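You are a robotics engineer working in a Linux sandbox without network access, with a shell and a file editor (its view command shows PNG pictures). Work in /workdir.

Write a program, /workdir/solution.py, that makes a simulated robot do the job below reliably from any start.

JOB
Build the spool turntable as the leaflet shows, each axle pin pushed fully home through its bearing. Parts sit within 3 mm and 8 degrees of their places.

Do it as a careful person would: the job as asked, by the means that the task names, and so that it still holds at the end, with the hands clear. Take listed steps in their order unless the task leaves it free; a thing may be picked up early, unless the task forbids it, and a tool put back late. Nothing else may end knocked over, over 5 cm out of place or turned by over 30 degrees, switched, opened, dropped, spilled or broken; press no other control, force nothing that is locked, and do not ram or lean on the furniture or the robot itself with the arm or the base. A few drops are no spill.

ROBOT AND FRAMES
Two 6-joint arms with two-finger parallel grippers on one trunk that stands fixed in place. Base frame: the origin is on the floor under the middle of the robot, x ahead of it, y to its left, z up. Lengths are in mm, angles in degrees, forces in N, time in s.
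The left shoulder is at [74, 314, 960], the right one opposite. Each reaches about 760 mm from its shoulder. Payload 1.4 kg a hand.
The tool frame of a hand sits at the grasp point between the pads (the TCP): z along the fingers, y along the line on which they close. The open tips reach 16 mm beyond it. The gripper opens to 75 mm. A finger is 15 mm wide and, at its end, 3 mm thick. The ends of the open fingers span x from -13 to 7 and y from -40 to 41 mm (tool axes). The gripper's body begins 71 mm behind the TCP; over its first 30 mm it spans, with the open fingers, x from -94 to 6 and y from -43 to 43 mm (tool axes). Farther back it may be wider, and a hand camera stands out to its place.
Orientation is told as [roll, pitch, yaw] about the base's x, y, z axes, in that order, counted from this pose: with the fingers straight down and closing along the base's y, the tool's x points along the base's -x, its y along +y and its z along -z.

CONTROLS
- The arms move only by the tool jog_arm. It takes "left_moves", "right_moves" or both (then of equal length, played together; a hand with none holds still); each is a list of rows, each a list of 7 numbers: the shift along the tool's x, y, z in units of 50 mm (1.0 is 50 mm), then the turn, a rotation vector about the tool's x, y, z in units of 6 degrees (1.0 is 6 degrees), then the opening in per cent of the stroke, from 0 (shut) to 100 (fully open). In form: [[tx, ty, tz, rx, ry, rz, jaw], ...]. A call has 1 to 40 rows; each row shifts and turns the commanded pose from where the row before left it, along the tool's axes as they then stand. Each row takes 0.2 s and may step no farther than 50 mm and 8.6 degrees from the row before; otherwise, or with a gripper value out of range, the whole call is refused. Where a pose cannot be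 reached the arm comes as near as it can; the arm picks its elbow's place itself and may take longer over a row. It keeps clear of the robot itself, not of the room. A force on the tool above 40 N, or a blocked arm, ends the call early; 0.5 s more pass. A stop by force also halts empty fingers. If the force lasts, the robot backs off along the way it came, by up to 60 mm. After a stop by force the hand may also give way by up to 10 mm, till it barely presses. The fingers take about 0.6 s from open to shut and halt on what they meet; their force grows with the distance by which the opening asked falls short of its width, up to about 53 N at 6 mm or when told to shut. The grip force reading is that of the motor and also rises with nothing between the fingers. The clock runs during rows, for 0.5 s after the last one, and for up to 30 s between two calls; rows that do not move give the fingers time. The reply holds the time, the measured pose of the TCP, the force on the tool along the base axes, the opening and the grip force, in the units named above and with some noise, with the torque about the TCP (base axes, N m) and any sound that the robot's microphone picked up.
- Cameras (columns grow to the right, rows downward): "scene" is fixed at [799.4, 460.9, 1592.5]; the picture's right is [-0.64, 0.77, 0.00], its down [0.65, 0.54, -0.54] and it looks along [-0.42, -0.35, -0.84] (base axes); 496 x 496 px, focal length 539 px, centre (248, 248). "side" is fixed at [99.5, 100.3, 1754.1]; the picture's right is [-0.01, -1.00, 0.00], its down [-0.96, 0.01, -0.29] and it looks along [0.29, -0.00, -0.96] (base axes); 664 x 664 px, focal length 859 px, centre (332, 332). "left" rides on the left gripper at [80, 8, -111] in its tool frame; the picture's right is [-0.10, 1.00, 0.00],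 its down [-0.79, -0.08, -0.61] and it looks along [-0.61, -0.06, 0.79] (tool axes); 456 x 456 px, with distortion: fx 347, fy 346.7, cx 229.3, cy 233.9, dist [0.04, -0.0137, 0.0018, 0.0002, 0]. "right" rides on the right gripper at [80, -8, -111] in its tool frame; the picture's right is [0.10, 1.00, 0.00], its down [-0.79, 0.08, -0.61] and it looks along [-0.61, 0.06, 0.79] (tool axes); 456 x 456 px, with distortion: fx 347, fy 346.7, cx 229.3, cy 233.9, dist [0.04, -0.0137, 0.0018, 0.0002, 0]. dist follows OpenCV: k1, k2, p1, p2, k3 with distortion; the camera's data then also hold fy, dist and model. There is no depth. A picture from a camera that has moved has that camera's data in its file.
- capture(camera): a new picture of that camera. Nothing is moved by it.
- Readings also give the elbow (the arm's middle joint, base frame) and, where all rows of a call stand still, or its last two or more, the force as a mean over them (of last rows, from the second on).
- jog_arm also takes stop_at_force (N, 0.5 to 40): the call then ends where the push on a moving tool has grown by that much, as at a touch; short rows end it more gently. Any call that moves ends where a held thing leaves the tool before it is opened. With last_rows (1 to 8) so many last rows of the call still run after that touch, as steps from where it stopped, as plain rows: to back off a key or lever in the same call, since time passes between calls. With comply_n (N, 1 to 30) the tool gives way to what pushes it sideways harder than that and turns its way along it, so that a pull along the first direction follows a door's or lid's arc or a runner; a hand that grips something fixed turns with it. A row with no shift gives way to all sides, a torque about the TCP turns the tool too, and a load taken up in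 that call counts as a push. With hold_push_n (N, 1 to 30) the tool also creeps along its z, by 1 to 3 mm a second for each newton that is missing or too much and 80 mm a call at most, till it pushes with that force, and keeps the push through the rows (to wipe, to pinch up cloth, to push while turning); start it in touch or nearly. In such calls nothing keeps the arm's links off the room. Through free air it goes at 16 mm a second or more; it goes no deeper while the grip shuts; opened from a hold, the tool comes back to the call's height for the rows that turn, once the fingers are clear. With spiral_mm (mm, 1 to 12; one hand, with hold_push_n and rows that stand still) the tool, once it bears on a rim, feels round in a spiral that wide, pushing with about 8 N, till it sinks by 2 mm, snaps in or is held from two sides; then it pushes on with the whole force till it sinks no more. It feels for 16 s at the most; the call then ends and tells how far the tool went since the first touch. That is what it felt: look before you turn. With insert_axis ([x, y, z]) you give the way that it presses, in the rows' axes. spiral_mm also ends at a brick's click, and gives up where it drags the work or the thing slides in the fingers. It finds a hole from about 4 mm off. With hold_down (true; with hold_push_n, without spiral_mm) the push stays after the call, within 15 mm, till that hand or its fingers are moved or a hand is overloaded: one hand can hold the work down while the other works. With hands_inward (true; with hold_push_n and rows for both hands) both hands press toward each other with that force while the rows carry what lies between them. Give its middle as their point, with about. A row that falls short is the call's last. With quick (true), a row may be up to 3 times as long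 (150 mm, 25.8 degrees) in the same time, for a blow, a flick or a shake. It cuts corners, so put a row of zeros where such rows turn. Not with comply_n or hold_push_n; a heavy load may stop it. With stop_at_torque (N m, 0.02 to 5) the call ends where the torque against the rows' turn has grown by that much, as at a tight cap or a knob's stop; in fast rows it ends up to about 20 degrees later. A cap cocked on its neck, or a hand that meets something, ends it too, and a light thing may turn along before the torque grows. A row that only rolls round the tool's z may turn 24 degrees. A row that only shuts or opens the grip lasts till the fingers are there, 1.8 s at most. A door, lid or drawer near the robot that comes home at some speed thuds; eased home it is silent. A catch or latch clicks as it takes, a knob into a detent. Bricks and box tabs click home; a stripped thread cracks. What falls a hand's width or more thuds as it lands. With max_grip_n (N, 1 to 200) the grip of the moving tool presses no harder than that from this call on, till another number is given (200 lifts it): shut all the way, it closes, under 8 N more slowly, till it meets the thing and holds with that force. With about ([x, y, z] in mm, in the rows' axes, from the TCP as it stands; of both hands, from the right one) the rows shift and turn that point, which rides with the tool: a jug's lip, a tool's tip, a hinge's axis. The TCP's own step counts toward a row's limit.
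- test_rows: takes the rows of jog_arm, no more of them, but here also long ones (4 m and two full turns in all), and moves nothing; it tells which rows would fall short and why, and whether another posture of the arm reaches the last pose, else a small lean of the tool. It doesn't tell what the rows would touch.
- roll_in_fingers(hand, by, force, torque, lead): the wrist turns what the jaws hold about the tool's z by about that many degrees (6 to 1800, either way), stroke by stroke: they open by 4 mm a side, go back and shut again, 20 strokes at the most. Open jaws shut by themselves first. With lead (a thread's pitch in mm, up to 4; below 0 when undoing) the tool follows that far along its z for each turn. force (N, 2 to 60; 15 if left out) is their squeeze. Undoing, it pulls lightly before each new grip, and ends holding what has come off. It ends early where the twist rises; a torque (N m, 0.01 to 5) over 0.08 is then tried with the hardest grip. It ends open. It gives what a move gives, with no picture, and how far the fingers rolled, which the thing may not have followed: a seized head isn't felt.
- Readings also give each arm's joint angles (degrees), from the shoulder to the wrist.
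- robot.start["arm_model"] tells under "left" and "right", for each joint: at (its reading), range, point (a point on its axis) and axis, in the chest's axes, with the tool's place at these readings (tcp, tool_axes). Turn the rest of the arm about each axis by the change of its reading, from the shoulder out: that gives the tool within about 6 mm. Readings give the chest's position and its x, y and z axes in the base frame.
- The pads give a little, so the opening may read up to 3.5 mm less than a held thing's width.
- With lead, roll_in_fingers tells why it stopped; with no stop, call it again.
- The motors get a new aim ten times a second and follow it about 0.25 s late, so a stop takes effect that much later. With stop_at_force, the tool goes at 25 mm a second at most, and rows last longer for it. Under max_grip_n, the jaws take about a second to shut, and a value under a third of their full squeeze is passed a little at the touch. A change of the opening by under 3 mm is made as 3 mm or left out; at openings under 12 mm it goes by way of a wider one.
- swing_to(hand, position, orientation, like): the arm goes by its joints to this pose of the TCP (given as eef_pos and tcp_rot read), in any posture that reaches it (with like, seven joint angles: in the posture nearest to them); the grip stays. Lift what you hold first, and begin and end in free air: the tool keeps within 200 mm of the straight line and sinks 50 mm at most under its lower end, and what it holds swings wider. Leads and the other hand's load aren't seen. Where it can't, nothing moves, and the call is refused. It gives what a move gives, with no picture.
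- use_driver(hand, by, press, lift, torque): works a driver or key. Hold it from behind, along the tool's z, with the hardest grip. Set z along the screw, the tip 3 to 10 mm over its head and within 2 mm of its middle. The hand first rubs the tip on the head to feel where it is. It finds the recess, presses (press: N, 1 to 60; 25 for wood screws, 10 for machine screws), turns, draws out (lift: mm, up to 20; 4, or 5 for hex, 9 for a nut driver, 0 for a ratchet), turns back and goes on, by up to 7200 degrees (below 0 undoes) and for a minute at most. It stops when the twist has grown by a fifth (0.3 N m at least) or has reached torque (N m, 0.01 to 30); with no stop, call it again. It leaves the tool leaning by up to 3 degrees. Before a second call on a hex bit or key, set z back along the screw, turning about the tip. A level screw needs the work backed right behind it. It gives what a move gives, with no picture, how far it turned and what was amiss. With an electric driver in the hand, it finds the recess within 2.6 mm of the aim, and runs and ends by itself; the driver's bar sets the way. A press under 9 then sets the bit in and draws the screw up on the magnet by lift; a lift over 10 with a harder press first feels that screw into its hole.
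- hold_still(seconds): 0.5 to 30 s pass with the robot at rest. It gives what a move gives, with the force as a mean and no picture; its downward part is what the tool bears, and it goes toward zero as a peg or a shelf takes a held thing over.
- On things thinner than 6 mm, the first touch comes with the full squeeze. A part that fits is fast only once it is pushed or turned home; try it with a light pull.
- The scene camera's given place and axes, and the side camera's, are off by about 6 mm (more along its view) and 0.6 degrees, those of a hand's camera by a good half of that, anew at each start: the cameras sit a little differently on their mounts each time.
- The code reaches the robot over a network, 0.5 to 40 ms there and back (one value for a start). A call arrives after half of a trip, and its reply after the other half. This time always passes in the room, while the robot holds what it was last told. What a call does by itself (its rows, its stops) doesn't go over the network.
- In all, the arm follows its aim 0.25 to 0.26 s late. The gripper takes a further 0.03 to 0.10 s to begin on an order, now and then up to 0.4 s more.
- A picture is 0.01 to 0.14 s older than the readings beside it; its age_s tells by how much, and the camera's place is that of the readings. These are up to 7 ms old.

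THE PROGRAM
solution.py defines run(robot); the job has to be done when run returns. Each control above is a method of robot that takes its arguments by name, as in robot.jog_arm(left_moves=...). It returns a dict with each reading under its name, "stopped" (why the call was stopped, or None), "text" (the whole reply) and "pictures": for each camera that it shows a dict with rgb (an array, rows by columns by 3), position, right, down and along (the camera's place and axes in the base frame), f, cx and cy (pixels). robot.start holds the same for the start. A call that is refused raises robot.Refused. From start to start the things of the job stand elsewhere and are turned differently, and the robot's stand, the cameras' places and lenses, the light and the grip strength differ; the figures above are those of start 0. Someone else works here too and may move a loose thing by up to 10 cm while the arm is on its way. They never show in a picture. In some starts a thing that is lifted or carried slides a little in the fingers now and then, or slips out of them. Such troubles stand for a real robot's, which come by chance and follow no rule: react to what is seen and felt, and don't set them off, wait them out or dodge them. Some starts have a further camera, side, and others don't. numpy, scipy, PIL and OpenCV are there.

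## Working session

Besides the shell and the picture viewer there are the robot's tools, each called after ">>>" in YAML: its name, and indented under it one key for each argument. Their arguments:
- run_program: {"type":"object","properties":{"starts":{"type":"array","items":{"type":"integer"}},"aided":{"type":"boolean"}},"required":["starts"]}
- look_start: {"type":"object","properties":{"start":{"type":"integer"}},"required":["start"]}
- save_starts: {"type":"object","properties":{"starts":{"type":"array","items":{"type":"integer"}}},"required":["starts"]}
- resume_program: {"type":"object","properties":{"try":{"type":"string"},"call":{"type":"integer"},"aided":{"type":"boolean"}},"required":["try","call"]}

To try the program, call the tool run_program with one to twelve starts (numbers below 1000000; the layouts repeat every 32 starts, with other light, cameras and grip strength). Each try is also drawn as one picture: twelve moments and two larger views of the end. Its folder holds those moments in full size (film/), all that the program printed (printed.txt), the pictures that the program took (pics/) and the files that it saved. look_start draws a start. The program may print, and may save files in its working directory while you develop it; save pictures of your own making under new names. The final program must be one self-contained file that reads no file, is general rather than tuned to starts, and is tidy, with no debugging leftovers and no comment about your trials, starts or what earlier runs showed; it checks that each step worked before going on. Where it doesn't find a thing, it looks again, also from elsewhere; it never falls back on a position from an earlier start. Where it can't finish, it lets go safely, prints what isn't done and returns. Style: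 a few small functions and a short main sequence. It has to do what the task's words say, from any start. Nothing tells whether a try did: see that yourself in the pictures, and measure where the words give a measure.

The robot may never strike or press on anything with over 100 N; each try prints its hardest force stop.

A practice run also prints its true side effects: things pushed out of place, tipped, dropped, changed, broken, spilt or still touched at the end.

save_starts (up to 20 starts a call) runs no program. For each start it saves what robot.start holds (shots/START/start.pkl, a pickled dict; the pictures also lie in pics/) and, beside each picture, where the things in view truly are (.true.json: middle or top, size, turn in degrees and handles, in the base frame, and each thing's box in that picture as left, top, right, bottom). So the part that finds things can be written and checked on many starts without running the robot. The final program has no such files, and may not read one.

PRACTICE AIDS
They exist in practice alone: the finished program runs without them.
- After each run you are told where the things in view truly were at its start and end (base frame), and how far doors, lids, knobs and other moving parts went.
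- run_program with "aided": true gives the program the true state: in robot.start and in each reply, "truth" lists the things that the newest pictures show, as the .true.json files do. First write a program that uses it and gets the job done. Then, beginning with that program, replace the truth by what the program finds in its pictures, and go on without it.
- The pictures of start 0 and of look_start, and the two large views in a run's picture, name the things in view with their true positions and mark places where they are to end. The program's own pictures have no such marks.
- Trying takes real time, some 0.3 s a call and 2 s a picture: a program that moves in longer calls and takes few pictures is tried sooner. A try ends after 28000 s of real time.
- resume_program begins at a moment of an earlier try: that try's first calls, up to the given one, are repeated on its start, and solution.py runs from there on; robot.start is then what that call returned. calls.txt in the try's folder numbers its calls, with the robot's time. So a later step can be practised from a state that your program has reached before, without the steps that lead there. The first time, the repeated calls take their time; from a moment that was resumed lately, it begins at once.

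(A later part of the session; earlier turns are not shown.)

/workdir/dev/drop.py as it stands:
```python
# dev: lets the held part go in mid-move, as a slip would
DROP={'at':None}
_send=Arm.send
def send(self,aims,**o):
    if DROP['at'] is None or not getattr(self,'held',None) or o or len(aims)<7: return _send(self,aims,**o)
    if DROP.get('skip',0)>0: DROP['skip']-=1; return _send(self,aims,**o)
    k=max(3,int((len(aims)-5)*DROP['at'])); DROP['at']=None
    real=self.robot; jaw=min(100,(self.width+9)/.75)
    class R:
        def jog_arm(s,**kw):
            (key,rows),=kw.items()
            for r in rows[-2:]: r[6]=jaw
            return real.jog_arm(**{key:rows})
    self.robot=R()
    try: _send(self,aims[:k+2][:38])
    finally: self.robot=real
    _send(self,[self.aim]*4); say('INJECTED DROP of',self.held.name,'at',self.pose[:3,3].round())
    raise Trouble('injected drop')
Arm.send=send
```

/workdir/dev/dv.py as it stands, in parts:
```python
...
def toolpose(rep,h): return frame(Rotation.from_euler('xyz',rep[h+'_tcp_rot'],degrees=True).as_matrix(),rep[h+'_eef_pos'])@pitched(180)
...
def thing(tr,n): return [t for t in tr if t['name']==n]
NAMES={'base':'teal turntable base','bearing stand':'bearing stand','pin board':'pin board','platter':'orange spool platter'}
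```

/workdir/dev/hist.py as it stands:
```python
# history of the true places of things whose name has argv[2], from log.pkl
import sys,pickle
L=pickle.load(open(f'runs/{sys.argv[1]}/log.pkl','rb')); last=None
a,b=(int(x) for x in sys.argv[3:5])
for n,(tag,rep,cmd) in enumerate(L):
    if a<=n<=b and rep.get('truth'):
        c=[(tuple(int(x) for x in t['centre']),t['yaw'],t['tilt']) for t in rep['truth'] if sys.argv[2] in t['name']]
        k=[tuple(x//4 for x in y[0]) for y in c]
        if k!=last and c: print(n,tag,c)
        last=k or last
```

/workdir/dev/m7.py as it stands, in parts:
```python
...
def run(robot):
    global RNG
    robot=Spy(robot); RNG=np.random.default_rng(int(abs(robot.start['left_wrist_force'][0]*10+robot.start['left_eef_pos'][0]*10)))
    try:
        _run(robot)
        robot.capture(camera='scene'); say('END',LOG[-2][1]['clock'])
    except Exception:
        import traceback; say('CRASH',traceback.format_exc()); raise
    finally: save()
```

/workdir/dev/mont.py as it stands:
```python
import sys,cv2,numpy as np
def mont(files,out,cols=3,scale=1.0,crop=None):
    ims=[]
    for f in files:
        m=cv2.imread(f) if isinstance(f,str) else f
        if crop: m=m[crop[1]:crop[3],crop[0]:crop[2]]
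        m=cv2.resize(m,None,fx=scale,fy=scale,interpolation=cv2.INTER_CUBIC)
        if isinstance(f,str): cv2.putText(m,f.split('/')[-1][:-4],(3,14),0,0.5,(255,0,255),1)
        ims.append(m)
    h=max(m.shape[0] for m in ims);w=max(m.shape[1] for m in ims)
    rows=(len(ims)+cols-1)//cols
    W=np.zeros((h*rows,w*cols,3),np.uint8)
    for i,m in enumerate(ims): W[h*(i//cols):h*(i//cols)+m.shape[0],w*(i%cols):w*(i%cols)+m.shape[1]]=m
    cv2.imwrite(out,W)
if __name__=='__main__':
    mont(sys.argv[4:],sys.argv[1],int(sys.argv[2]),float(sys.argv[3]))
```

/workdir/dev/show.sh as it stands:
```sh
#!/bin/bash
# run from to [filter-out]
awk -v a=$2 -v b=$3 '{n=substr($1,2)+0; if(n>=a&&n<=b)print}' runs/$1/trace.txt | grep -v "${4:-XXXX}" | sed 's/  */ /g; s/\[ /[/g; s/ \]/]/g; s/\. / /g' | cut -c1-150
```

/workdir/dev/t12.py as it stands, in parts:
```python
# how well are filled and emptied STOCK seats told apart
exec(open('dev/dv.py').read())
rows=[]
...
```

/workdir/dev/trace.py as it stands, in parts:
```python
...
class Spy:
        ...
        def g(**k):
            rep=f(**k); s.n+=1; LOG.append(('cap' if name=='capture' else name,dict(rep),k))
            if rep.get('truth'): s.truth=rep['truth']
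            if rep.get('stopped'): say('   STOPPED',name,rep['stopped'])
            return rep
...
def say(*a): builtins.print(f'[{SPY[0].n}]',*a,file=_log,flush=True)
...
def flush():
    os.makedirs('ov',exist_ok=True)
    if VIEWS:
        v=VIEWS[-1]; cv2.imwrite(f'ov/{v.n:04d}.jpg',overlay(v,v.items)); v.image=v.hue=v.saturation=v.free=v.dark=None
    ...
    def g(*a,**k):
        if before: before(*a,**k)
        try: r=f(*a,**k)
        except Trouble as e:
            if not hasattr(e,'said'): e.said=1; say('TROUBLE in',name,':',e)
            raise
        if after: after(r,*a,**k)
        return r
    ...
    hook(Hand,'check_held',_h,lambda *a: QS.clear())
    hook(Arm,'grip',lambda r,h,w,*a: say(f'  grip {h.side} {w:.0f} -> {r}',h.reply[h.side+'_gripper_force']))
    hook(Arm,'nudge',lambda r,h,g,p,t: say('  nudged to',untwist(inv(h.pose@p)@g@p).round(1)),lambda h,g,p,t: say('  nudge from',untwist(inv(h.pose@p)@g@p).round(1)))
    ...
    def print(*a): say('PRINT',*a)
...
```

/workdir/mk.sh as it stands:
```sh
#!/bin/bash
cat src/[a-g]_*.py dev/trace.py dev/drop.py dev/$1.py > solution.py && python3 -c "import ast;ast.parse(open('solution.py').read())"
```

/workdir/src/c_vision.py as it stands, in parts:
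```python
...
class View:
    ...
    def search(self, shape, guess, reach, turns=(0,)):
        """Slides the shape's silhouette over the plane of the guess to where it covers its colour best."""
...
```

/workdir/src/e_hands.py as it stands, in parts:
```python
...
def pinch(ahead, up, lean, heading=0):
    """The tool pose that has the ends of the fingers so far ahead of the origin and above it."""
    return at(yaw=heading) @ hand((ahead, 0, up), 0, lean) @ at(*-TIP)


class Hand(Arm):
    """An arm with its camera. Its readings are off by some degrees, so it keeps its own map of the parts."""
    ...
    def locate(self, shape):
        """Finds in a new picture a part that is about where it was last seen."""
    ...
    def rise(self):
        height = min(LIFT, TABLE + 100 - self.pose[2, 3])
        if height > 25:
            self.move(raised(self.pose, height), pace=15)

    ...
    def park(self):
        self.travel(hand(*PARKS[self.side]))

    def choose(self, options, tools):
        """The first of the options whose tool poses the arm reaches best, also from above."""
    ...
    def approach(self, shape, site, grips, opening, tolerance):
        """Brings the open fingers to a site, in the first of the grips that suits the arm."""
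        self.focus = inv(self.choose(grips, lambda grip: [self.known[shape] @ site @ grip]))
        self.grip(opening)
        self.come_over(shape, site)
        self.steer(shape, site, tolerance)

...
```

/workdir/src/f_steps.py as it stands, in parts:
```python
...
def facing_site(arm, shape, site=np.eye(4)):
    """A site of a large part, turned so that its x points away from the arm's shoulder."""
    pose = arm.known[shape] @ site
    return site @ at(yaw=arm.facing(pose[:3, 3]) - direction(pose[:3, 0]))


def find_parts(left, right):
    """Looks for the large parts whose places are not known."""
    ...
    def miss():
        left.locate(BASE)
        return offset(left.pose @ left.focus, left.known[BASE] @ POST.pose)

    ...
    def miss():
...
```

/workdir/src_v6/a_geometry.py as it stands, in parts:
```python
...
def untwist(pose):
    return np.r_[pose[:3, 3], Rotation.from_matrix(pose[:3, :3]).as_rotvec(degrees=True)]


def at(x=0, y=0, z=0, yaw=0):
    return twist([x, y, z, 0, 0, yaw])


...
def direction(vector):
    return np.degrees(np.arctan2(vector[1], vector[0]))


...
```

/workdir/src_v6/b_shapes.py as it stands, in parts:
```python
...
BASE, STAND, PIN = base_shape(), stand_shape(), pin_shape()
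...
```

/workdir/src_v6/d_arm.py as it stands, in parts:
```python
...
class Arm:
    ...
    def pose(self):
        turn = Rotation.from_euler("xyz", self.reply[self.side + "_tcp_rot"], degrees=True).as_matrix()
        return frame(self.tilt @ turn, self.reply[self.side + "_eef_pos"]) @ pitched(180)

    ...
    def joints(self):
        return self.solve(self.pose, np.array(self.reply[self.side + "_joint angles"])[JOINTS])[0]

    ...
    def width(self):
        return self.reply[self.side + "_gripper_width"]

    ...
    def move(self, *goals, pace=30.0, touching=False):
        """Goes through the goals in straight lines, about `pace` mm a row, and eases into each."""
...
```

```bash
cd /workdir; dev/show.sh 030_start3634 180 425 "track\|nudge\| \[\]" | cut -c1-170; python3 dev/hist.py 030_start3634 skate 170 560; python3 -c "
import pickle,glob
for f in glob.glob('runs/030_start3634/state_*'): print(f,pickle.load(open(f,'rb'))[0][0]['edge'])"; grep -m3 discover runs/030_start3634/trace.txt
```

```text
[180] INJECTED DROP of upright bearing at [480 325 832.]
[180] TROUBLE in fetch : injected drop
[180] PRINT Trying again: injected drop.
[181] grip left 0 -> 0.0 40.1
[181] = fetch ['left', 'upright bearing']
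[181] = recover ['left', 'upright bearing']
[182] grip left 75 -> 74.6 0.0
[184] seen_in upright bearing None q0.32
[186] seen_in upright bearing None q0.25
[186] seen_in upright bearing None q0.23
[186] seen_in upright bearing None q0.38
[188] seen_in upright bearing None q0.24
[188] seen_in upright bearing None q0.16
[188] seen_in upright bearing None q0.22
[190] seen_in upright bearing None q0.20
[190] seen_in upright bearing None q0.25
[190] seen_in upright bearing None q0.24
[252] strays [480 326 730.] 50 [('upri', 0.73, 532.0, 542.0, 741.0, 64.0)]
[258] strays [532 542 741.] 50 [('upri', 0.93, 498.0, 999.0, 744.0, 86.0)]
[260] strays [479 310 730.] 50 [('flat', 0.65, 465.0, 572.0, 748.0, 0.0)]
[266] strays [465 572 748.] 50 [('upri', 0.92, 470.0, 636.0, 748.0, 85.0), ('upri', 0.64, 315.0, 1629.0, 749.0, -87.0)]
[268] strays [589 310 730.] 50 [('upri', 0.75, 531.0, 539.0, 737.0, 78.0)]
[274] strays [531 539 737.] 50 [('upri', 0.85, 498.0, 1019.0, 744.0, 87.0)]
[276] strays [369 310 730.] 50 [('upri', 0.72, 498.0, 590.0, 755.0, -119.0)]
[282] strays [498 590 755.] 50 [('upri', 0.69, 551.0, 556.0, 741.0, 77.0)]
[284] strays [479 470 730.] 50 [('upri', 0.8, 495.0, 1052.0, 736.0, 83.0)]
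[290] strays [369 470 730.] 50 [('upri', 0.89, 581.0, 1235.0, 738.0, -99.0), ('upri', 0.76, 563.0, 577.0, 748.0, -132.0), ('flat', 0.62, 514.0, 683.0,
[310] TROUBLE in find_stray : the upright bearing that fell is not to be seen
[310] PRINT Trying again: the upright bearing that fell is not to be seen.
[310] = fetch ['left', 'upright bearing']
[310] = recover ['left', 'upright bearing']
[311] grip left 75 -> 74.6 0.1
[313] seen_in upright bearing None q0.33
[315] seen_in upright bearing None q0.22
[315] seen_in upright bearing None q0.27
[315] seen_in upright bearing None q0.40
[317] seen_in upright bearing None q0.17
[317] seen_in upright bearing None q0.17
[317] seen_in upright bearing None q0.19
[319] seen_in upright bearing None q0.24
[319] seen_in upright bearing None q0.23
[319] seen_in upright bearing None q0.27
[379] strays [479 470 730.] -50 [('flat', 0.6, 527.0, 173.0, 739.0, -0.0)]
[407] strays [369 310 730.] 50 [('upri', 0.59, 503.0, 596.0, 755.0, -60.0)]
[413] strays [503 596 755.] 50 [('upri', 0.93, 474.0, 615.0, 744.0, 94.0)]
[413] truth [('skate ', [296.0, 315.0, 741.0], 179.0, 90), ('skate ', [465.0, 36.0, 747.0], 111.0, 90), ('skate ', [387.0, 51.0, 746.0], 49.0, 90), ('
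[413] stray_grip lean 16 head -265 w 7 True room 117.6
[414] grip left 17 -> 16.8 0.1
[416] follow upright bearing m0.77 [477.7 617.5 746.2 -4.6 -0.2 94.7] moved [1.9 -3.5 1.8 -1.6 0 0.2]
[418] follow upright bearing m0.77 [471.5 615.4 743.5 -5.3 -0.2 94.6] moved [-1.5 6.5 -2.1 -0.7 0 -0.2]
[422] follow upright bearing m0.79 [479.9 612.6 739.9 -11.3 -0.3 94.2] moved [-3.5 -7.7 -4.3 -5.9 -0 -0.4]
[422] TROUBLE in steer : the left hand did not get into line with the upright bearing
[422] PRINT Trying again: the left hand did not get into line with the upright bearing.
[423] = fetch ['left', 'upright bearing']
[423] = recover ['left', 'upright bearing']
[424] grip left 75 -> 74.9 0.0
170 cap [((481, 324, 750), 3.0, 90), ((465, 36, 747), 111.0, 90), ((387, 51, 746), 49.0, 90), ((489, 189, 751), -87.0, 0)]
178 jog_arm [((481, 323, 750), -131.0, 88), ((465, 36, 747), 111.0, 90), ((387, 51, 746), 49.0, 90), ((489, 188, 751), -87.0, 0)]
179 jog_arm [((369, 314, 741), -178.0, 90), ((465, 36, 747), 111.0, 90), ((387, 51, 746), 49.0, 90), ((489, 188, 751), -87.0, 0)]
180 jog_arm [((296, 315, 741), 179.0, 90), ((465, 36, 747), 111.0, 90), ((387, 51, 746), 49.0, 90), ((489, 188, 751), -87.0, 0)]
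runs/030_start3634/state_0.pkl None
[3]   discover platter [ 471.7 -197.8  729.7   -0.9   -2.1   -0.1]
[3]   discover base [411.4  25.3 729.    0.8  -0.2  71.9]
[6]   discover base [451.6  17.2 742.8  -3.3   1.5  74.4]
```

```bash
cd /workdir; O=runs/030_start3634/ov; python3 dev/mont.py /tmp/a.png 3 0.55 $O/0252.jpg $O/0266.jpg $O/0407.jpg $O/0413.jpg $O/0416.jpg $O/0422.jpg
cat > dev/basegrip.py <<'EOF'
import glob,re,numpy as np
R=[]
for f in sorted(glob.glob('runs/0[23][0-9]*/trace.txt')):
    if int(f[5:8])<27: continue
    L=open(f).read().split('\n')
    for i,l in enumerate(L):
        if '= shift_base' in l:
            st=g=None; out='ok'
            for m in L[i+1:i+60]:
                if 'steered' in m and st is None: st=m
                if re.search(r'grip \w+ 0 ->',m) and g is None: g=m
                if 'TROUBLE' in m: out=m.split(':')[1][:30]; break
                if g and re.search(r'grip \w+ 34 ->',m) : 
                    break
                if 'STOPPED' in m: out='SLIP'; break
            if st and g:
                lean=int(re.search(r'lean (\d+)',st)[1]); j3=int(re.search(r'j3 (\d+)',st)[1]); miss=np.array(re.search(r'steered \[(.*?)\]',st)[1].split(),float)
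                R.append((f[5:-10],l.split("'")[1],lean,j3,float(g.split('->')[1].split()[0]),float(g.split()[-1]),out,miss[:3]))
for r in R:
    if r[6]!='ok': print(r)
for lo,hi in((0,17),(17,22),(22,27),(27,32),(32,40)):
    r=[x for x in R if lo<=x[2]<hi]; print(lo,hi,len(r),'slips',sum(x[6]!='ok' for x in r),'width',np.percentile([x[4] for x in r],[0,10,50,90,100]))
EOF
python3 dev/basegrip.py
```

```text
('027_start3525', 'left', 30, 63, 12.2, 19.4, 'SLIP', array([-0.4, -0.2,  0.4]))
('027_start3530', 'left', 35, 60, 12.0, 21.5, 'SLIP', array([-0.1,  0. ,  0.6]))
('027_start3530', 'left', 35, 53, 13.0, 23.7, 'SLIP', array([-0. ,  1.5, -1.5]))
('027_start3530', 'left', 35, 47, 13.0, 24.9, 'SLIP', array([-0.1,  0.1, -1.1]))
('027_start3540', 'left', 30, 60, 12.2, 22.1, 'SLIP', array([ 0.9, -0.5,  0.7]))
('027_start3540', 'left', 30, 38, 0.0, 33.7, ' the left hand missed its grip', array([-2.6, -0.2,  0.2]))
('027_start3542', 'left', 25, 67, 12.5, 20.0, 'SLIP', array([-0.6, -1.2,  0.2]))
('027_start3542', 'left', 30, 64, 12.5, 19.3, 'SLIP', array([ 0.2, -0.2,  0.4]))
('030_start3597', 'left', 15, 83, 13.1, 25.3, 'SLIP', array([ 0.5, -1.4,  0.3]))
('030_start3629', 'left', 15, 82, 13.0, 22.2, 'SLIP', array([-0.4, -1.1,  0.9]))
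('030_start3642', 'left', 30, 64, 14.3, 21.9, 'SLIP', array([-0.8,  0.4, -0.6]))
('030_start3642', 'left', 30, 62, 13.7, 22.8, 'SLIP', array([0.2, 1.6, 1.4]))
('030_start3642', 'left', 35, 68, 14.9, 20.5, 'SLIP', array([0.9, 0.2, 0.6]))
0 17 41 slips 2 width [12.5 12.6 13.2 13.8 14.1]
17 22 11 slips 0 width [12.3 12.5 13.3 14.  14.1]
22 27 15 slips 1 width [12.5  12.7  13.1  13.66 13.9 ]
27 32 12 slips 6 width [ 0.   11.93 12.5  14.24 14.7 ]
32 40 5 slips 4 width [12.   12.08 13.   14.14 14.9 ]
```

View /tmp/a.png

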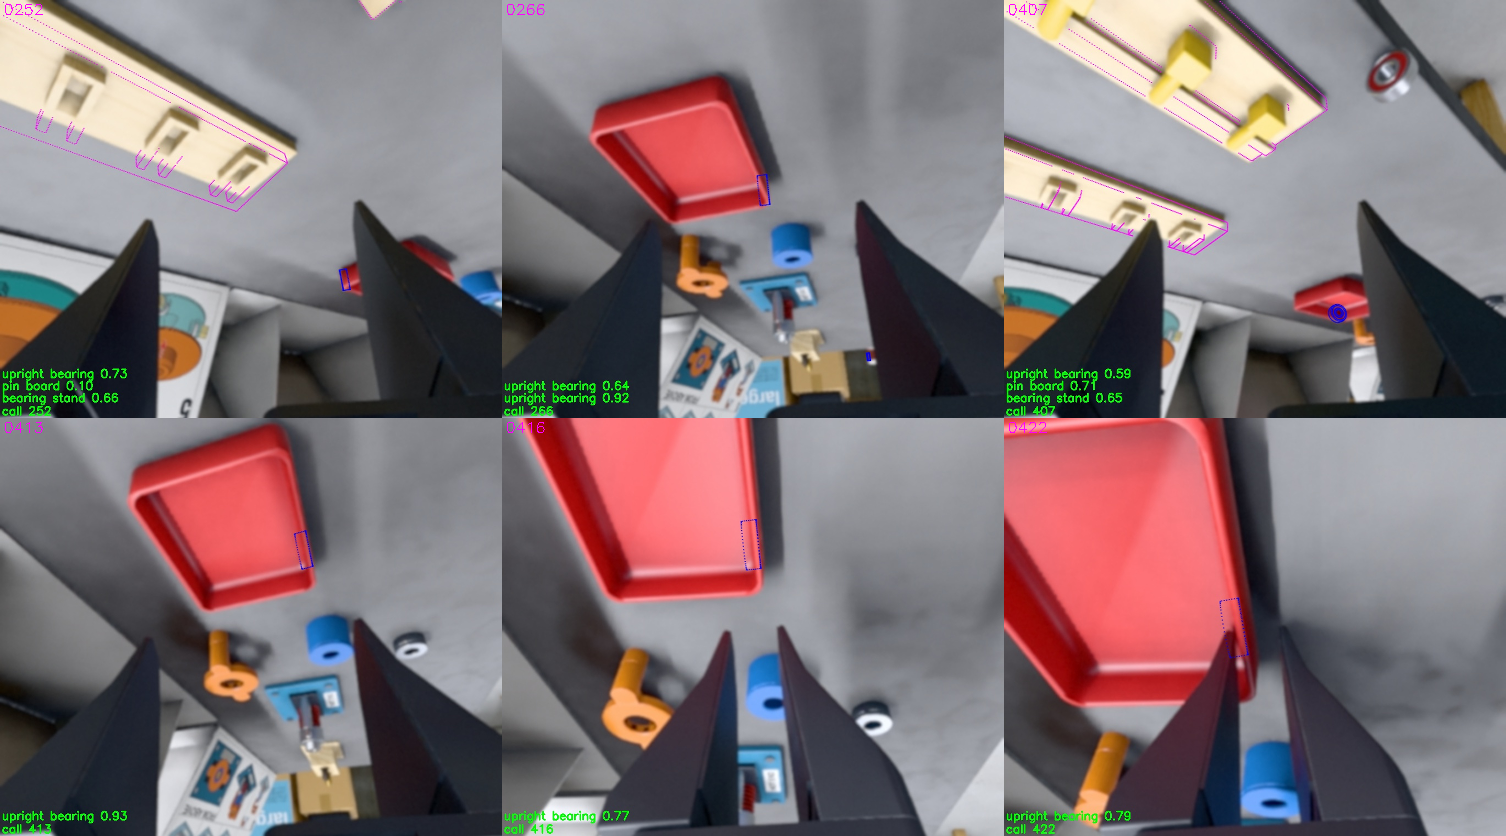

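```bash
cd /workdir; cat > dev/basegrip2.py <<'EOF'
exec(open('dev/dv.py').read())
import re
for f in sorted(glob.glob('runs/0[23][0-9]*/trace.txt')):
    if int(f[5:8])<27: continue
    T=open(f).read().split('\n'); L=None
    for i,l in enumerate(T):
        if '= shift_base' in l:
            g=[m for m in T[i+1:i+60] if re.search(r'grip \w+ 0 ->',m)]
            st=[m for m in T[i+1:i+60] if 'steered' in m]
            if not g or not st: continue
            lean=int(re.search(r'lean (\d+)',st[0])[1]); n=int(g[0][1:g[0].index(']')]); side=l.split("'")[1]
            L=L or pickle.load(open(f[:-9]+'log.pkl','rb'))
            slip=bool(L[n+1][1]['stopped'])
            if lean<24 and not slip and n%4: continue
            b=[np.array(thing(L[k][1]['truth'],'teal turntable base')[0]['centre']) if thing(L[k][1]['truth'],'teal turntable base') else np.full(3,np.nan) for k in (n-1,n,n+1)]
            tp=toolpose(L[n][1],side); h=at(yaw=direction(tp[:3,2]))
            print(f[5:-10],side[0],'lean',lean,'SLIP' if slip else 'ok  ','w',[L[k][1][side+'_gripper_width'] for k in (n,n+1)],'F',L[n][1][side+'_gripper_force'],'wristF',(np.array(L[n][1][side+'_wrist_force'])@h[:3,:3]).round(),'base at grip',((b[1]-b[0])@h[:3,:3]).round(),('then',((b[2]-b[1])@h[:3,:3]).round(),'tool',((toolpose(L[n+1][1],side)-tp)[:3,3]@h[:3,:3]).round()) if slip else '')
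EOF
python3 dev/basegrip2.py | sed 's/array//g'
```

```text
027_start3525 l lean 30 SLIP w [12.2, 6.6] F 19.4 wristF [0. 0. 0.] base at grip [0. 0. 0.] ('then', ([ 3., -1.,  1.]), 'tool', ([ 1.,  1., 11.]))
027_start3525 l lean 30 ok   w [11.9, 11.5] F 20.4 wristF [-0.  0.  0.] base at grip [0. 0. 1.] 
027_start3525 l lean 15 ok   w [12.6, 12.6] F 25.2 wristF [ 0. -1.  1.] base at grip [0. 1. 1.] 
027_start3530 r lean 20 ok   w [12.3, 12.2] F 20.7 wristF [ 0. -0.  1.] base at grip [0. 0. 0.] 
027_start3530 l lean 35 SLIP w [12.0, 0.5] F 21.5 wristF [-0. -1.  0.] base at grip [0. 0. 0.] ('then', ([27., -1.,  0.]), 'tool', ([-1., -1., 10.]))
027_start3530 l lean 35 SLIP w [13.0, 0.0] F 23.7 wristF [-1.  1.  0.] base at grip [1. 2. 0.] ('then', ([22., -1.,  0.]), 'tool', ([-2., -0., 13.]))
027_start3530 l lean 35 SLIP w [13.0, 0.0] F 24.9 wristF [-0.  0.  0.] base at grip [0. 0. 0.] ('then', ([25., -3.,  0.]), 'tool', ([ 1., -1., 19.]))
027_start3530 l lean 35 ok   w [12.2, 6.4] F 21.4 wristF [-1. -1. -0.] base at grip [ 1. -0.  0.] 
027_start3530 l lean 30 ok   w [12.8, 12.6] F 18.0 wristF [-0.  2.  1.] base at grip [0. 0. 0.] 
027_start3532 l lean 20 ok   w [13.3, 13.3] F 25.7 wristF [2. 0. 1.] base at grip [0. 0. 1.] 
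027_start3532 l lean 25 ok   w [13.1, 13.1] F 18.0 wristF [-1.  0. -0.] base at grip [-0.  1.  1.] 
027_start3535 l lean 25 ok   w [13.2, 13.2] F 25.9 wristF [-1. -0. -1.] base at grip [0. 0. 1.] 
027_start3535 l lean 25 ok   w [12.9, 12.9] F 18.3 wristF [0. 0. 1.] base at grip [-0. -1.  0.] 
027_start3535 l lean 25 ok   w [13.2, 13.2] F 22.7 wristF [-1.  2.  0.] base at grip [0. 1. 1.] 
027_start3537 l lean 15 ok   w [13.5, 12.0] F 24.0 wristF [ 0.  0. -0.] base at grip [0. 0. 1.] 
027_start3537 l lean 15 ok   w [13.5, 13.5] F 23.6 wristF [-0. -0. -0.] base at grip [0. 0. 1.] 
027_start3540 l lean 30 SLIP w [12.2, 0.0] F 22.1 wristF [0. 0. 1.] base at grip [ 1. -1.  0.] ('then', ([29.,  0.,  0.]), 'tool', ([ 3., -1.,  8.]))
027_start3540 l lean 30 ok   w [0.0, 34.9] F 33.7 wristF [ 2.  0. -1.] base at grip [8. 1. 0.] 
027_start3541 l lean 25 ok   w [12.9, 12.9] F 22.7 wristF [-1.  0.  0.] base at grip [-0.  1.  1.] 
027_start3541 l lean 25 ok   w [12.7, 12.7] F 24.3 wristF [ 0. -0. -0.] base at grip [0. 0. 1.] 
027_start3541 l lean 25 ok   w [13.1, 13.1] F 22.0 wristF [-0.  0.  0.] base at grip [0. 0. 1.] 
027_start3542 l lean 25 ok   w [13.0, 13.0] F 23.4 wristF [ 2. -0.  0.] base at grip [-1. -0.  0.] 
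027_start3542 l lean 25 SLIP w [12.5, 0.3] F 20.0 wristF [-1.  1.  0.] base at grip [0. 0. 0.] ('then', ([12.,  4.,  0.]), 'tool', ([-0.,  1., 12.]))
027_start3542 l lean 25 ok   w [12.7, 12.5] F 17.9 wristF [-0. -0.  1.] base at grip [0. 1. 0.] 
027_start3542 l lean 30 SLIP w [12.5, 0.0] F 19.3 wristF [-1.  0. -0.] base at grip [0. 0. 0.] ('then', ([18.,  3.,  0.]), 'tool', ([-1.,  2.,  9.]))
027_start3542 l lean 25 ok   w [13.3, 13.0] F 24.1 wristF [ 1. -1.  0.] base at grip [0. 0. 0.] 
027_start3546 l lean 25 ok   w [13.2, 12.9] F 17.7 wristF [-2.  1.  0.] base at grip [-0.  1.  1.] 
027_start3546 l lean 30 ok   w [13.2, 13.2] F 24.6 wristF [-0.  0.  0.] base at grip [0. 0. 1.] 
027_start3546 l lean 25 ok   w [13.2, 13.2] F 25.6 wristF [ 0. -2.  0.] base at grip [-0.  1.  1.] 
027_start3547 l lean 15 ok   w [13.2, 13.1] F 25.4 wristF [ 0.  1. -0.] base at grip [ 0. -1.  0.] 
027_start3548 l lean 30 ok   w [12.5, 12.1] F 19.3 wristF [ 0. -0. -1.] base at grip [0. 0. 0.] 
027_start3548 l lean 30 ok   w [12.5, 12.5] F 23.7 wristF [-0. -2. -0.] base at grip [-0.  1.  1.] 
028_start3552 l lean 15 ok   w [13.3, 13.3] F 23.1 wristF [-0. -0. -0.] base at grip [-0. -1.  1.] 
028_start3552 l lean 15 ok   w [13.0, 13.0] F 22.8 wristF [-0. -0. -0.] base at grip [0. 0. 0.] 
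028_start3558 l lean 15 ok   w [13.7, 13.7] F 26.5 wristF [0. 0. 0.] base at grip [0. 0. 1.] 
028_start3560 l lean 20 ok   w [14.1, 14.1] F 22.2 wristF [ 0. -1.  0.] base at grip [0. 1. 1.] 
028_start3560 l lean 15 ok   w [12.9, 12.9] F 23.4 wristF [-0. -1.  1.] base at grip [0. 0. 1.] 
028_start3562 r lean 15 ok   w [13.8, 13.7] F 22.1 wristF [-0.  1. -1.] base at grip [ 1. -2.  1.] 
030_start3597 l lean 15 SLIP w [13.1, 6.6] F 25.3 wristF [0. 0. 0.] base at grip [ 0. -1.  1.] ('then', ([-2., -0.,  0.]), 'tool', ([ 3., -6., 12.]))
030_start3620 l lean 15 ok   w [13.6, 13.6] F 22.2 wristF [-1.  0. -0.] base at grip [0. 1. 1.] 
030_start3620 l lean 15 ok   w [13.3, 13.3] F 23.7 wristF [-0.  0.  0.] base at grip [0. 1. 1.] 
030_start3642 l lean 25 ok   w [13.9, 13.7] F 22.9 wristF [ 0. -0.  1.] base at grip [-0.  1.  0.] 
030_start3642 l lean 25 ok   w [13.9, 13.9] F 22.7 wristF [ 0. -0. -0.] base at grip [ 0. -1.  1.] 
030_start3642 l lean 30 SLIP w [14.3, 0.0] F 21.9 wristF [-0. -1.  0.] base at grip [-0.  1.  0.] ('then', ([15., -2.,  0.]), 'tool', ([ 1.,  2., 20.]))
030_start3642 l lean 30 SLIP w [13.7, 0.0] F 22.8 wristF [-0. -1.  0.] base at grip [-0.  1.  0.] ('then', ([11., -1.,  0.]), 'tool', ([ 1., -4., 12.]))
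030_start3642 l lean 35 SLIP w [14.9, 6.5] F 20.5 wristF [-1. -0.  1.] base at grip [0. 0. 0.] ('then', ([ 2., -3.,  0.]), 'tool', ([-0., -4., 13.]))
030_start3642 r lean 30 ok   w [14.7, 13.2] F 22.9 wristF [-1. -1.  0.] base at grip [ 0. -1.  0.] 
```

```bash
cd /workdir; cat > dev/m8.py <<'EOF'
# experiment: which grip on the base's cone holds at a large lean
TRIALS=[(-.4,21.2),(2,21),(4.5,21),(1,24.5),(3.5,24.5),(1.5,31),(2,17)]
def run(robot):
    robot=Spy(robot)
    try:
        left,right=Hand(robot,'left'),Hand(robot,'right')
        find_parts(left,right); right.park()
        for k in range(21):
            ahead,up=TRIALS[k%7]
            try:
                site=facing_site(left,BASE)@at(yaw=(-45,0,40)[k//7])
                grip=left.choose([pinch(ahead,up,lean) for lean in (33,37,40)],lambda g:[left.known[BASE]@site@g])
                left.approach(BASE,site,[grip],34,(2,2,2,2,2,5)); miss=left.miss(BASE,site)
                w=left.grip(0,25); start,in_hand=left.known[BASE],inv(left.pose)@left.known[BASE]
                turn=20*(-1)**k
                way=[start@at(0,0,h,turn*s)@inv(in_hand) for s,h in ((0,14),(.5,14),(1,14),(1,1))]
                try: left.move(*way,pace=14); out='ok'
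                except Trouble as e: out='SLIP' if 'left the tool' in str(e) else str(e)
                w2=left.width; left.known[BASE]=left.pose@in_hand; guess=left.known[BASE]
                left.grip(34); left.rise(); left.locate(BASE)
                say('RESULT',k%7,ahead,up,out,w,w2,'miss',miss[:3].round(1),'moved',untwist(inv(guess@site)@left.known[BASE]@site)[[0,1,5]].round(),'j3',round(left.joints[2]))
            except Trouble as e:
                say('RESULT',k%7,ahead,up,'trouble',e); left.grip(40); find_parts(left,right)
        left.park()
    except Exception:
        import traceback; say('CRASH',traceback.format_exc()); raise
    finally: flush()
EOF
./mk.sh m8
```

```text
(no output)
```

>>> run_program:
  starts: [3642,3530,3540,3542,3525,3548]
  aided: true

```text
start 3642: the program ran to its end; ended at 587 s after 279 calls; force stops 0; side effects: none; picture: runs/031_start3642/film.png
truly, at the start (base frame, mm): teal turntable base middle [533.0, 36.0, 748.0], turned -61.0 degrees; skate bearing middle [588.0, 336.0, 750.0], turned -136.0 degrees; yellow axle pin middle [453.0, 343.0, 745.0], turned -76.0 degrees; skate bearing middle [596.0, 290.0, 750.0], turned -137.0 degrees; yellow axle pin middle [464.0, 299.0, 745.0], turned -76.0 degrees; skate bearing middle [603.0, 245.0, 750.0], turned -138.0 degrees; yellow axle pin middle [476.0, 254.0, 745.0], turned -76.0 degrees; skate bearing middle [610.0, 202.0, 751.0], turned -81.0 degrees; orange spool platter middle [572.0, -215.0, 746.0], turned -58.0 degrees; knurled collar middle [500.0, 800.0, 736.0], turned -90.0 degrees; red scrap tray middle [610.0, 620.0, 741.0], turned -90.0 degrees; pin board middle [464.0, 299.0, 736.0], turned -76.0 degrees
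truly, at the end (base frame, mm): teal turntable base middle [494.0, 51.0, 748.0], turned -22.0 degrees; skate bearing middle [588.0, 336.0, 750.0], turned -136.0 degrees; yellow axle pin middle [453.0, 343.0, 745.0], turned -76.0 degrees; skate bearing middle [596.0, 290.0, 750.0], turned -137.0 degrees; yellow axle pin middle [464.0, 299.0, 745.0], turned -76.0 degrees; skate bearing middle [603.0, 245.0, 750.0], turned -138.0 degrees; yellow axle pin middle [476.0, 254.0, 745.0], turned -76.0 degrees; skate bearing middle [610.0, 202.0, 751.0], turned -81.0 degrees; orange spool platter middle [572.0, -215.0, 746.0], turned -58.0 degrees; pin board middle [464.0, 299.0, 736.0], turned -76.0 degrees; bearing stand middle [599.0, 269.0, 741.0], turned -81.0 degrees

start 3530: the program ran to its end; ended at 48 s after 31 calls; force stops 0; side effects: none; picture: runs/031_start3530/film.png
truly, at the start (base frame, mm): teal turntable base middle [575.0, -143.0, 748.0], turned -94.0 degrees; skate bearing middle [589.0, 179.0, 750.0], turned -167.0 degrees; yellow axle pin middle [435.0, 160.0, 745.0], turned -113.0 degrees; skate bearing middle [573.0, 136.0, 750.0], turned -168.0 degrees; yellow axle pin middle [417.0, 118.0, 745.0], turned -113.0 degrees; skate bearing middle [556.0, 93.0, 750.0], turned -168.0 degrees; yellow axle pin middle [399.0, 75.0, 745.0], turned -113.0 degrees; skate bearing middle [541.0, 52.0, 751.0], turned -111.0 degrees; orange spool platter middle [502.0, -337.0, 746.0], turned -105.0 degrees; knurled collar middle [450.0, 650.0, 736.0], turned -90.0 degrees; blue silicone sock middle [520.0, 600.0, 744.0], turned -90.0 degrees; red scrap tray middle [560.0, 470.0, 741.0], turned -90.0 degrees; orange cooling duct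 middle [610.0, 610.0, 748.0], turned -90.0 degrees; pin board middle [417.0, 118.0, 736.0], turned -113.0 degrees
truly, at the end (base frame, mm): teal turntable base middle [575.0, -143.0, 748.0], turned -94.0 degrees; skate bearing middle [589.0, 179.0, 750.0], turned -167.0 degrees; yellow axle pin middle [435.0, 160.0, 745.0], turned -113.0 degrees; skate bearing middle [573.0, 136.0, 750.0], turned -168.0 degrees; yellow axle pin middle [417.0, 118.0, 745.0], turned -113.0 degrees; skate bearing middle [556.0, 93.0, 750.0], turned -168.0 degrees; yellow axle pin middle [399.0, 75.0, 745.0], turned -113.0 degrees; skate bearing middle [541.0, 52.0, 751.0], turned -111.0 degrees; orange spool platter middle [502.0, -337.0, 746.0], turned -105.0 degrees; pin board middle [417.0, 118.0, 736.0], turned -113.0 degrees; red scrap tray middle [560.0, 470.0, 741.0], turned -90.0 degrees

start 3540: the program ran to its end; ended at 525 s after 266 calls; force stops 0; side effects: none; picture: runs/031_start3540/film.png
truly, at the start (base frame, mm): teal turntable base middle [515.0, -32.0, 748.0], turned -64.0 degrees; skate bearing middle [557.0, 327.0, 750.0], turned -152.0 degrees; yellow axle pin middle [398.0, 332.0, 745.0], turned -57.0 degrees; skate bearing middle [552.0, 281.0, 750.0], turned -153.0 degrees; yellow axle pin middle [423.0, 293.0, 745.0], turned -57.0 degrees; skate bearing middle [547.0, 235.0, 750.0], turned -154.0 degrees; yellow axle pin middle [448.0, 255.0, 745.0], turned -57.0 degrees; skate bearing middle [542.0, 191.0, 751.0], turned -97.0 degrees; orange spool platter middle [521.0, -234.0, 746.0], turned 80.0 degrees; pin board middle [422.0, 293.0, 736.0], turned -57.0 degrees; bearing stand middle [549.0, 259.0, 741.0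], turned -97.0 degrees
truly, at the end (base frame, mm): teal turntable base middle [534.0, -27.0, 748.0], turned -76.0 degrees; skate bearing middle [557.0, 327.0, 750.0], turned -152.0 degrees; yellow axle pin middle [398.0, 332.0, 745.0], turned -57.0 degrees; skate bearing middle [552.0, 281.0, 750.0], turned -153.0 degrees; yellow axle pin middle [423.0, 293.0, 745.0], turned -57.0 degrees; skate bearing middle [547.0, 235.0, 750.0], turned -154.0 degrees; yellow axle pin middle [448.0, 255.0, 745.0], turned -57.0 degrees; skate bearing middle [542.0, 191.0, 751.0], turned -97.0 degrees; orange spool platter middle [521.0, -234.0, 746.0], turned 80.0 degrees; pin board middle [422.0, 293.0, 736.0], turned -57.0 degrees; bearing stand middle [549.0, 259.0, 741.0], turned -97.0 degrees; red scrap tray middle [560.0, 620.0, 741.0], turned -90.0 degrees

start 3542: the program ran to its end; ended at 596 s after 278 calls; force stops 0; side effects: none; picture: runs/031_start3542/film.png
truly, at the start (base frame, mm): teal turntable base middle [493.0, -44.0, 748.0], turned -33.0 degrees; skate bearing middle [617.0, 287.0, 750.0], turned -141.0 degrees; yellow axle pin middle [474.0, 185.0, 745.0], turned -94.0 degrees; skate bearing middle [621.0, 241.0, 750.0], turned -141.0 degrees; yellow axle pin middle [471.0, 140.0, 745.0], turned -94.0 degrees; skate bearing middle [625.0, 195.0, 750.0], turned -142.0 degrees; yellow axle pin middle [468.0, 94.0, 745.0], turned -94.0 degrees; skate bearing middle [629.0, 151.0, 751.0], turned -85.0 degrees; orange spool platter middle [528.0, -281.0, 746.0], turned -23.0 degrees; knurled collar middle [450.0, 700.0, 736.0], turned -90.0 degrees; red scrap tray middle [560.0, 520.0, 741.0], turned -90.0 degrees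; blue silicone sock middle [520.0, 650.0, 744.0], turned -90.0 degrees; pin board middle [470.0, 140.0, 736.0], turned -94.0 degrees
truly, at the end (base frame, mm): teal turntable base middle [486.0, -43.0, 748.0], turned -64.0 degrees; skate bearing middle [617.0, 287.0, 750.0], turned -141.0 degrees; yellow axle pin middle [474.0, 185.0, 745.0], turned -94.0 degrees; skate bearing middle [621.0, 241.0, 750.0], turned -141.0 degrees; yellow axle pin middle [471.0, 140.0, 745.0], turned -94.0 degrees; skate bearing middle [625.0, 195.0, 750.0], turned -142.0 degrees; yellow axle pin middle [468.0, 94.0, 745.0], turned -94.0 degrees; skate bearing middle [629.0, 151.0, 751.0], turned -85.0 degrees; orange spool platter middle [528.0, -281.0, 746.0], turned -23.0 degrees; pin board middle [470.0, 140.0, 736.0], turned -94.0 degrees; red scrap tray middle [560.0, 520.0, 741.0], turned -90.0 degrees; blue silicone sock middle [520.0, 650.0, 744.0], turned -90.0 degrees

start 3525: the program ran to its end; ended at 584 s after 274 calls; force stops 0; side effects: none; picture: runs/031_start3525/film.png
truly, at the start (base frame, mm): teal turntable base middle [492.0, -71.0, 748.0], turned 126.0 degrees; skate bearing middle [637.0, 228.0, 750.0], turned -147.0 degrees; yellow axle pin middle [458.0, 224.0, 745.0], turned -108.0 degrees; skate bearing middle [635.0, 183.0, 750.0], turned -148.0 degrees; yellow axle pin middle [444.0, 181.0, 745.0], turned -108.0 degrees; skate bearing middle [634.0, 137.0, 750.0], turned -148.0 degrees; yellow axle pin middle [429.0, 137.0, 745.0], turned -108.0 degrees; skate bearing middle [633.0, 93.0, 751.0], turned -92.0 degrees; orange spool platter middle [508.0, -286.0, 746.0], turned -157.0 degrees; pin board middle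 [443.0, 181.0, 736.0], turned -108.0 degrees; bearing stand middle [635.0, 161.0, 741.0], turned -92.0 degrees; turntable leaflet middle [779.0, 185.0, 863.0], turned -90.0 degrees
truly, at the end (base frame, mm): teal turntable base middle [500.0, -117.0, 748.0], turned 121.0 degrees; skate bearing middle [637.0, 228.0, 750.0], turned -147.0 degrees; yellow axle pin middle [458.0, 224.0, 745.0], turned -108.0 degrees; skate bearing middle [635.0, 183.0, 750.0], turned -148.0 degrees; yellow axle pin middle [444.0, 181.0, 745.0], turned -108.0 degrees; skate bearing middle [634.0, 137.0, 750.0], turned -148.0 degrees; yellow axle pin middle [429.0, 137.0, 745.0], turned -108.0 degrees; skate bearing middle [633.0, 93.0, 751.0], turned -92.0 degrees; orange spool platter middle [508.0, -286.0, 746.0], turned -157.0 degrees; pin board middle [443.0, 181.0, 736.0], turned -108.0 degrees; red scrap tray middle [560.0, 520.0, 741.0], turned -90.0 degrees; blue silicone sock middle [520.0, 650.0, 744.0], turned -90.0 degrees; knurled collar middle [450.0, 700.0, 736.0], turned -90.0 degrees

start 3548: the program ran to its end; ended at 435 s after 210 calls; force stops 0; side effects: none; picture: runs/031_start3548/film.png
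truly, at the start (base frame, mm): teal turntable base middle [532.0, -97.0, 748.0], turned -51.0 degrees; skate bearing middle [620.0, 184.0, 750.0], turned -179.0 degrees; yellow axle pin middle [462.0, 159.0, 745.0], turned -88.0 degrees; skate bearing middle [595.0, 146.0, 750.0], turned 180.0 degrees; yellow axle pin middle [463.0, 113.0, 745.0], turned -88.0 degrees; skate bearing middle [569.0, 108.0, 750.0], turned 179.0 degrees; yellow axle pin middle [464.0, 67.0, 745.0], turned -88.0 degrees; skate bearing middle [545.0, 71.0, 751.0], turned -124.0 degrees; orange spool platter middle [476.0, -342.0, 746.0], turned -34.0 degrees; knurled collar middle [450.0, 650.0, 736.0], turned -90.0 degrees; blue silicone sock middle [520.0, 600.0, 744.0], turned -90.0 degrees; red scrap tray middle [560.0, 470.0, 741.0], turned -90.0 degrees; pin board middle [462.0, 113.0, 736.0], turned -88.0 degrees; orange cooling duct middle [610.0, 610.0, 748.0], turned -90.0 degrees
truly, at the end (base frame, mm): teal turntable base middle [518.0, -94.0, 748.0], turned -130.0 degrees; skate bearing middle [620.0, 184.0, 750.0], turned -179.0 degrees; yellow axle pin middle [462.0, 159.0, 745.0], turned -88.0 degrees; skate bearing middle [595.0, 146.0, 750.0], turned 180.0 degrees; yellow axle pin middle [463.0, 113.0, 745.0], turned -88.0 degrees; skate bearing middle [569.0, 108.0, 750.0], turned 179.0 degrees; yellow axle pin middle [464.0, 67.0, 745.0], turned -88.0 degrees; skate bearing middle [545.0, 71.0, 751.0], turned -124.0 degrees; orange spool platter middle [476.0, -342.0, 746.0], turned -34.0 degrees; red scrap tray middle [560.0, 470.0, 741.0], turned -90.0 degrees; pin board middle [462.0, 113.0, 736.0], turned -88.0 degrees; knurled collar middle [450.0, 650.0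, 736.0], turned -90.0 degrees; blue silicone sock middle [520.0, 600.0, 744.0], turned -90.0 degrees
```

```bash
cd /workdir; for k in 0 1 2 3 4 5 6; do echo "trial $k"; for s in 3642 3540 3542 3525 3548; do grep "RESULT $k " runs/031_start$s/trace.txt | grep -v "cannot reach" | cut -d' ' -f4- | sed 's/  */ /g; s/miss.*moved/mv/; s/ j3.*//; s/\. / /g; s/\.\]/]/g; s/\[ /[/' | cut -d' ' -f3- | tr '\n' '|'; echo; done; done; python3 -c "
print([l.split()[3:5] for l in open('runs/031_start3642/trace.txt') if 'RESULT' in l][:7])"
```

```text
trial 0
ok 15.8 15.5 mv [-1 0 -1]|ok 14.9 14.9 mv [-1 1 0]|ok 15.1 14.7 mv [1 -1 -0]|
SLIP 15.1 6.8 mv [8 -1 1]|SLIP 14.8 6.5 mv [5 1 2]|SLIP 12.2 0.0 mv [18 1 -2]|
SLIP 14.8 0.0 mv [6 2 -1]|ok 14.8 13.8 mv [1 1 -2]|SLIP 14.3 0.0 mv [3 2 4]|
SLIP 12.2 0.0 mv [36 4 -2]|ok 14.3 6.6 mv [5 1 2]|
ok 14.0 13.3 mv [3 1 -5]|ok 15.2 14.4 mv [0 2 -1]|
trial 1
SLIP 15.5 6.5 mv [5 0 4]|ok 15.1 14.7 mv [-0 0 -2]|ok 15.5 15.5 mv [-1 1 0]|
SLIP 15.5 6.5 mv [3 1 2]|ok 15.1 15.1 mv [-0 -1 -0]|
ok 15.6 14.8 mv [1 -0 -6]|ok 15.3 15.1 mv [0 -0 0]|ok 15.1 14.6 mv [0 -0 -3]|
ok 12.9 12.6 mv [-0 -1 0]|ok 15.4 15.4 mv [0 1 1]|
ok 14.8 14.8 mv [1 1 -0]|ok 14.4 14.0 mv [-0 -1 -1]|
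trial 2
ok 14.5 14.3 mv [-0 0 -1]|trouble stopped in row 3 (left hand): the held thing left the tool; the commanded pose is now the measured one|ok 6.1 6.1 mv [-3 1 1]|
ok 14.0 14.0 mv [-1 0 0]|ok 14.8 14.4 mv [-0 -0 -0]|
ok 13.0 12.5 mv [0 -0 -1]|ok 14.6 14.6 mv [-0 2 -1]|ok 14.6 14.3 mv [-0 -0 0]|
ok 13.3 11.9 mv [-1 -1 -6]|ok 5.9 5.9 mv [-5 -0 3]|
ok 14.8 14.8 mv [-0 -1 -1]|
trial 3
ok 12.8 12.6 mv [1 -1 0]|ok 12.8 12.8 mv [-0 -1 0]|ok 13.7 13.7 mv [-0 -0 -0]|
SLIP 13.0 6.8 mv [1 1 -1]|SLIP 13.7 0.0 mv [9 2 4]|
ok 13.5 13.5 mv [-1 1 -0]|ok 13.3 13.0 mv [-0 -1 -0]|ok 13.3 13.0 mv [-0 -0 -2]|
trouble stopped in row 3 (left hand): the held thing left the tool; the commanded pose is now the measured one|SLIP 12.9 0.0 mv [10 1 3]|
ok 12.9 12.9 mv [1 1 -0]|ok 12.9 10.9 mv [-2 -1 -8]|
trial 4
ok 6.1 6.3 mv [-3 2 1]|ok 14.1 13.0 mv [-1 1 -6]|trouble stopped in row 7 (left hand): the held thing left the tool; the commanded pose is now the measured one|
ok 6.5 6.5 mv [-4 3 -1]|ok 13.7 13.7 mv [1 -2 -0]|
ok 12.7 6.5 mv [-5 -1 0]|SLIP 11.7 0.0 mv [-6 0 -1]|ok 9.9 9.6 mv [-1 -1 0]|
ok 14.0 13.6 mv [-1 -0 -1]|ok 9.8 6.3 mv [-3 -0 -1]|
ok 12.9 12.1 mv [-1 2 -2]|
trial 5
ok 6.5 6.5 mv [-0 0 -0]|ok 6.5 6.5 mv [0 -1 -0]|ok 6.3 6.3 mv [1 2 -1]|
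ok 6.5 6.5 mv [0 0 -0]|ok 6.8 6.8 mv [0 1 -0]|
ok 6.8 6.8 mv [0 2 -0]|ok 6.5 6.5 mv [0 -2 0]|ok 6.5 6.8 mv [8 0 1]|
ok 6.6 6.6 mv [0 -0 0]|ok 6.6 6.6 mv [0 1 -0]|
ok 6.6 6.6 mv [-0 -1 -0]|ok 6.6 6.6 mv [0 1 -0]|
trial 6
ok 17.0 16.8 mv [-0 1 2]|ok 17.6 17.4 mv [-0 1 -0]|ok 17.8 17.0 mv [1 2 4]|
ok 16.2 15.5 mv [-1 1 2]|ok 16.6 16.6 mv [-0 1 0]|
ok 16.1 15.9 mv [-0 1 0]|ok 17.7 17.2 mv [-0 2 -2]|SLIP 18.2 6.8 mv [8 1 -4]|
ok 17.1 17.1 mv [-1 -1 1]|ok 17.1 15.4 mv [-0 0 8]|
ok 17.2 16.8 mv [-0 -0 -1]|
[['-0.4', '21.2'], ['2', '21'], ['4.5', '21'], ['1', '24.5'], ['3.5', '24.5'], ['1.5', '31'], ['2', '17']]
```

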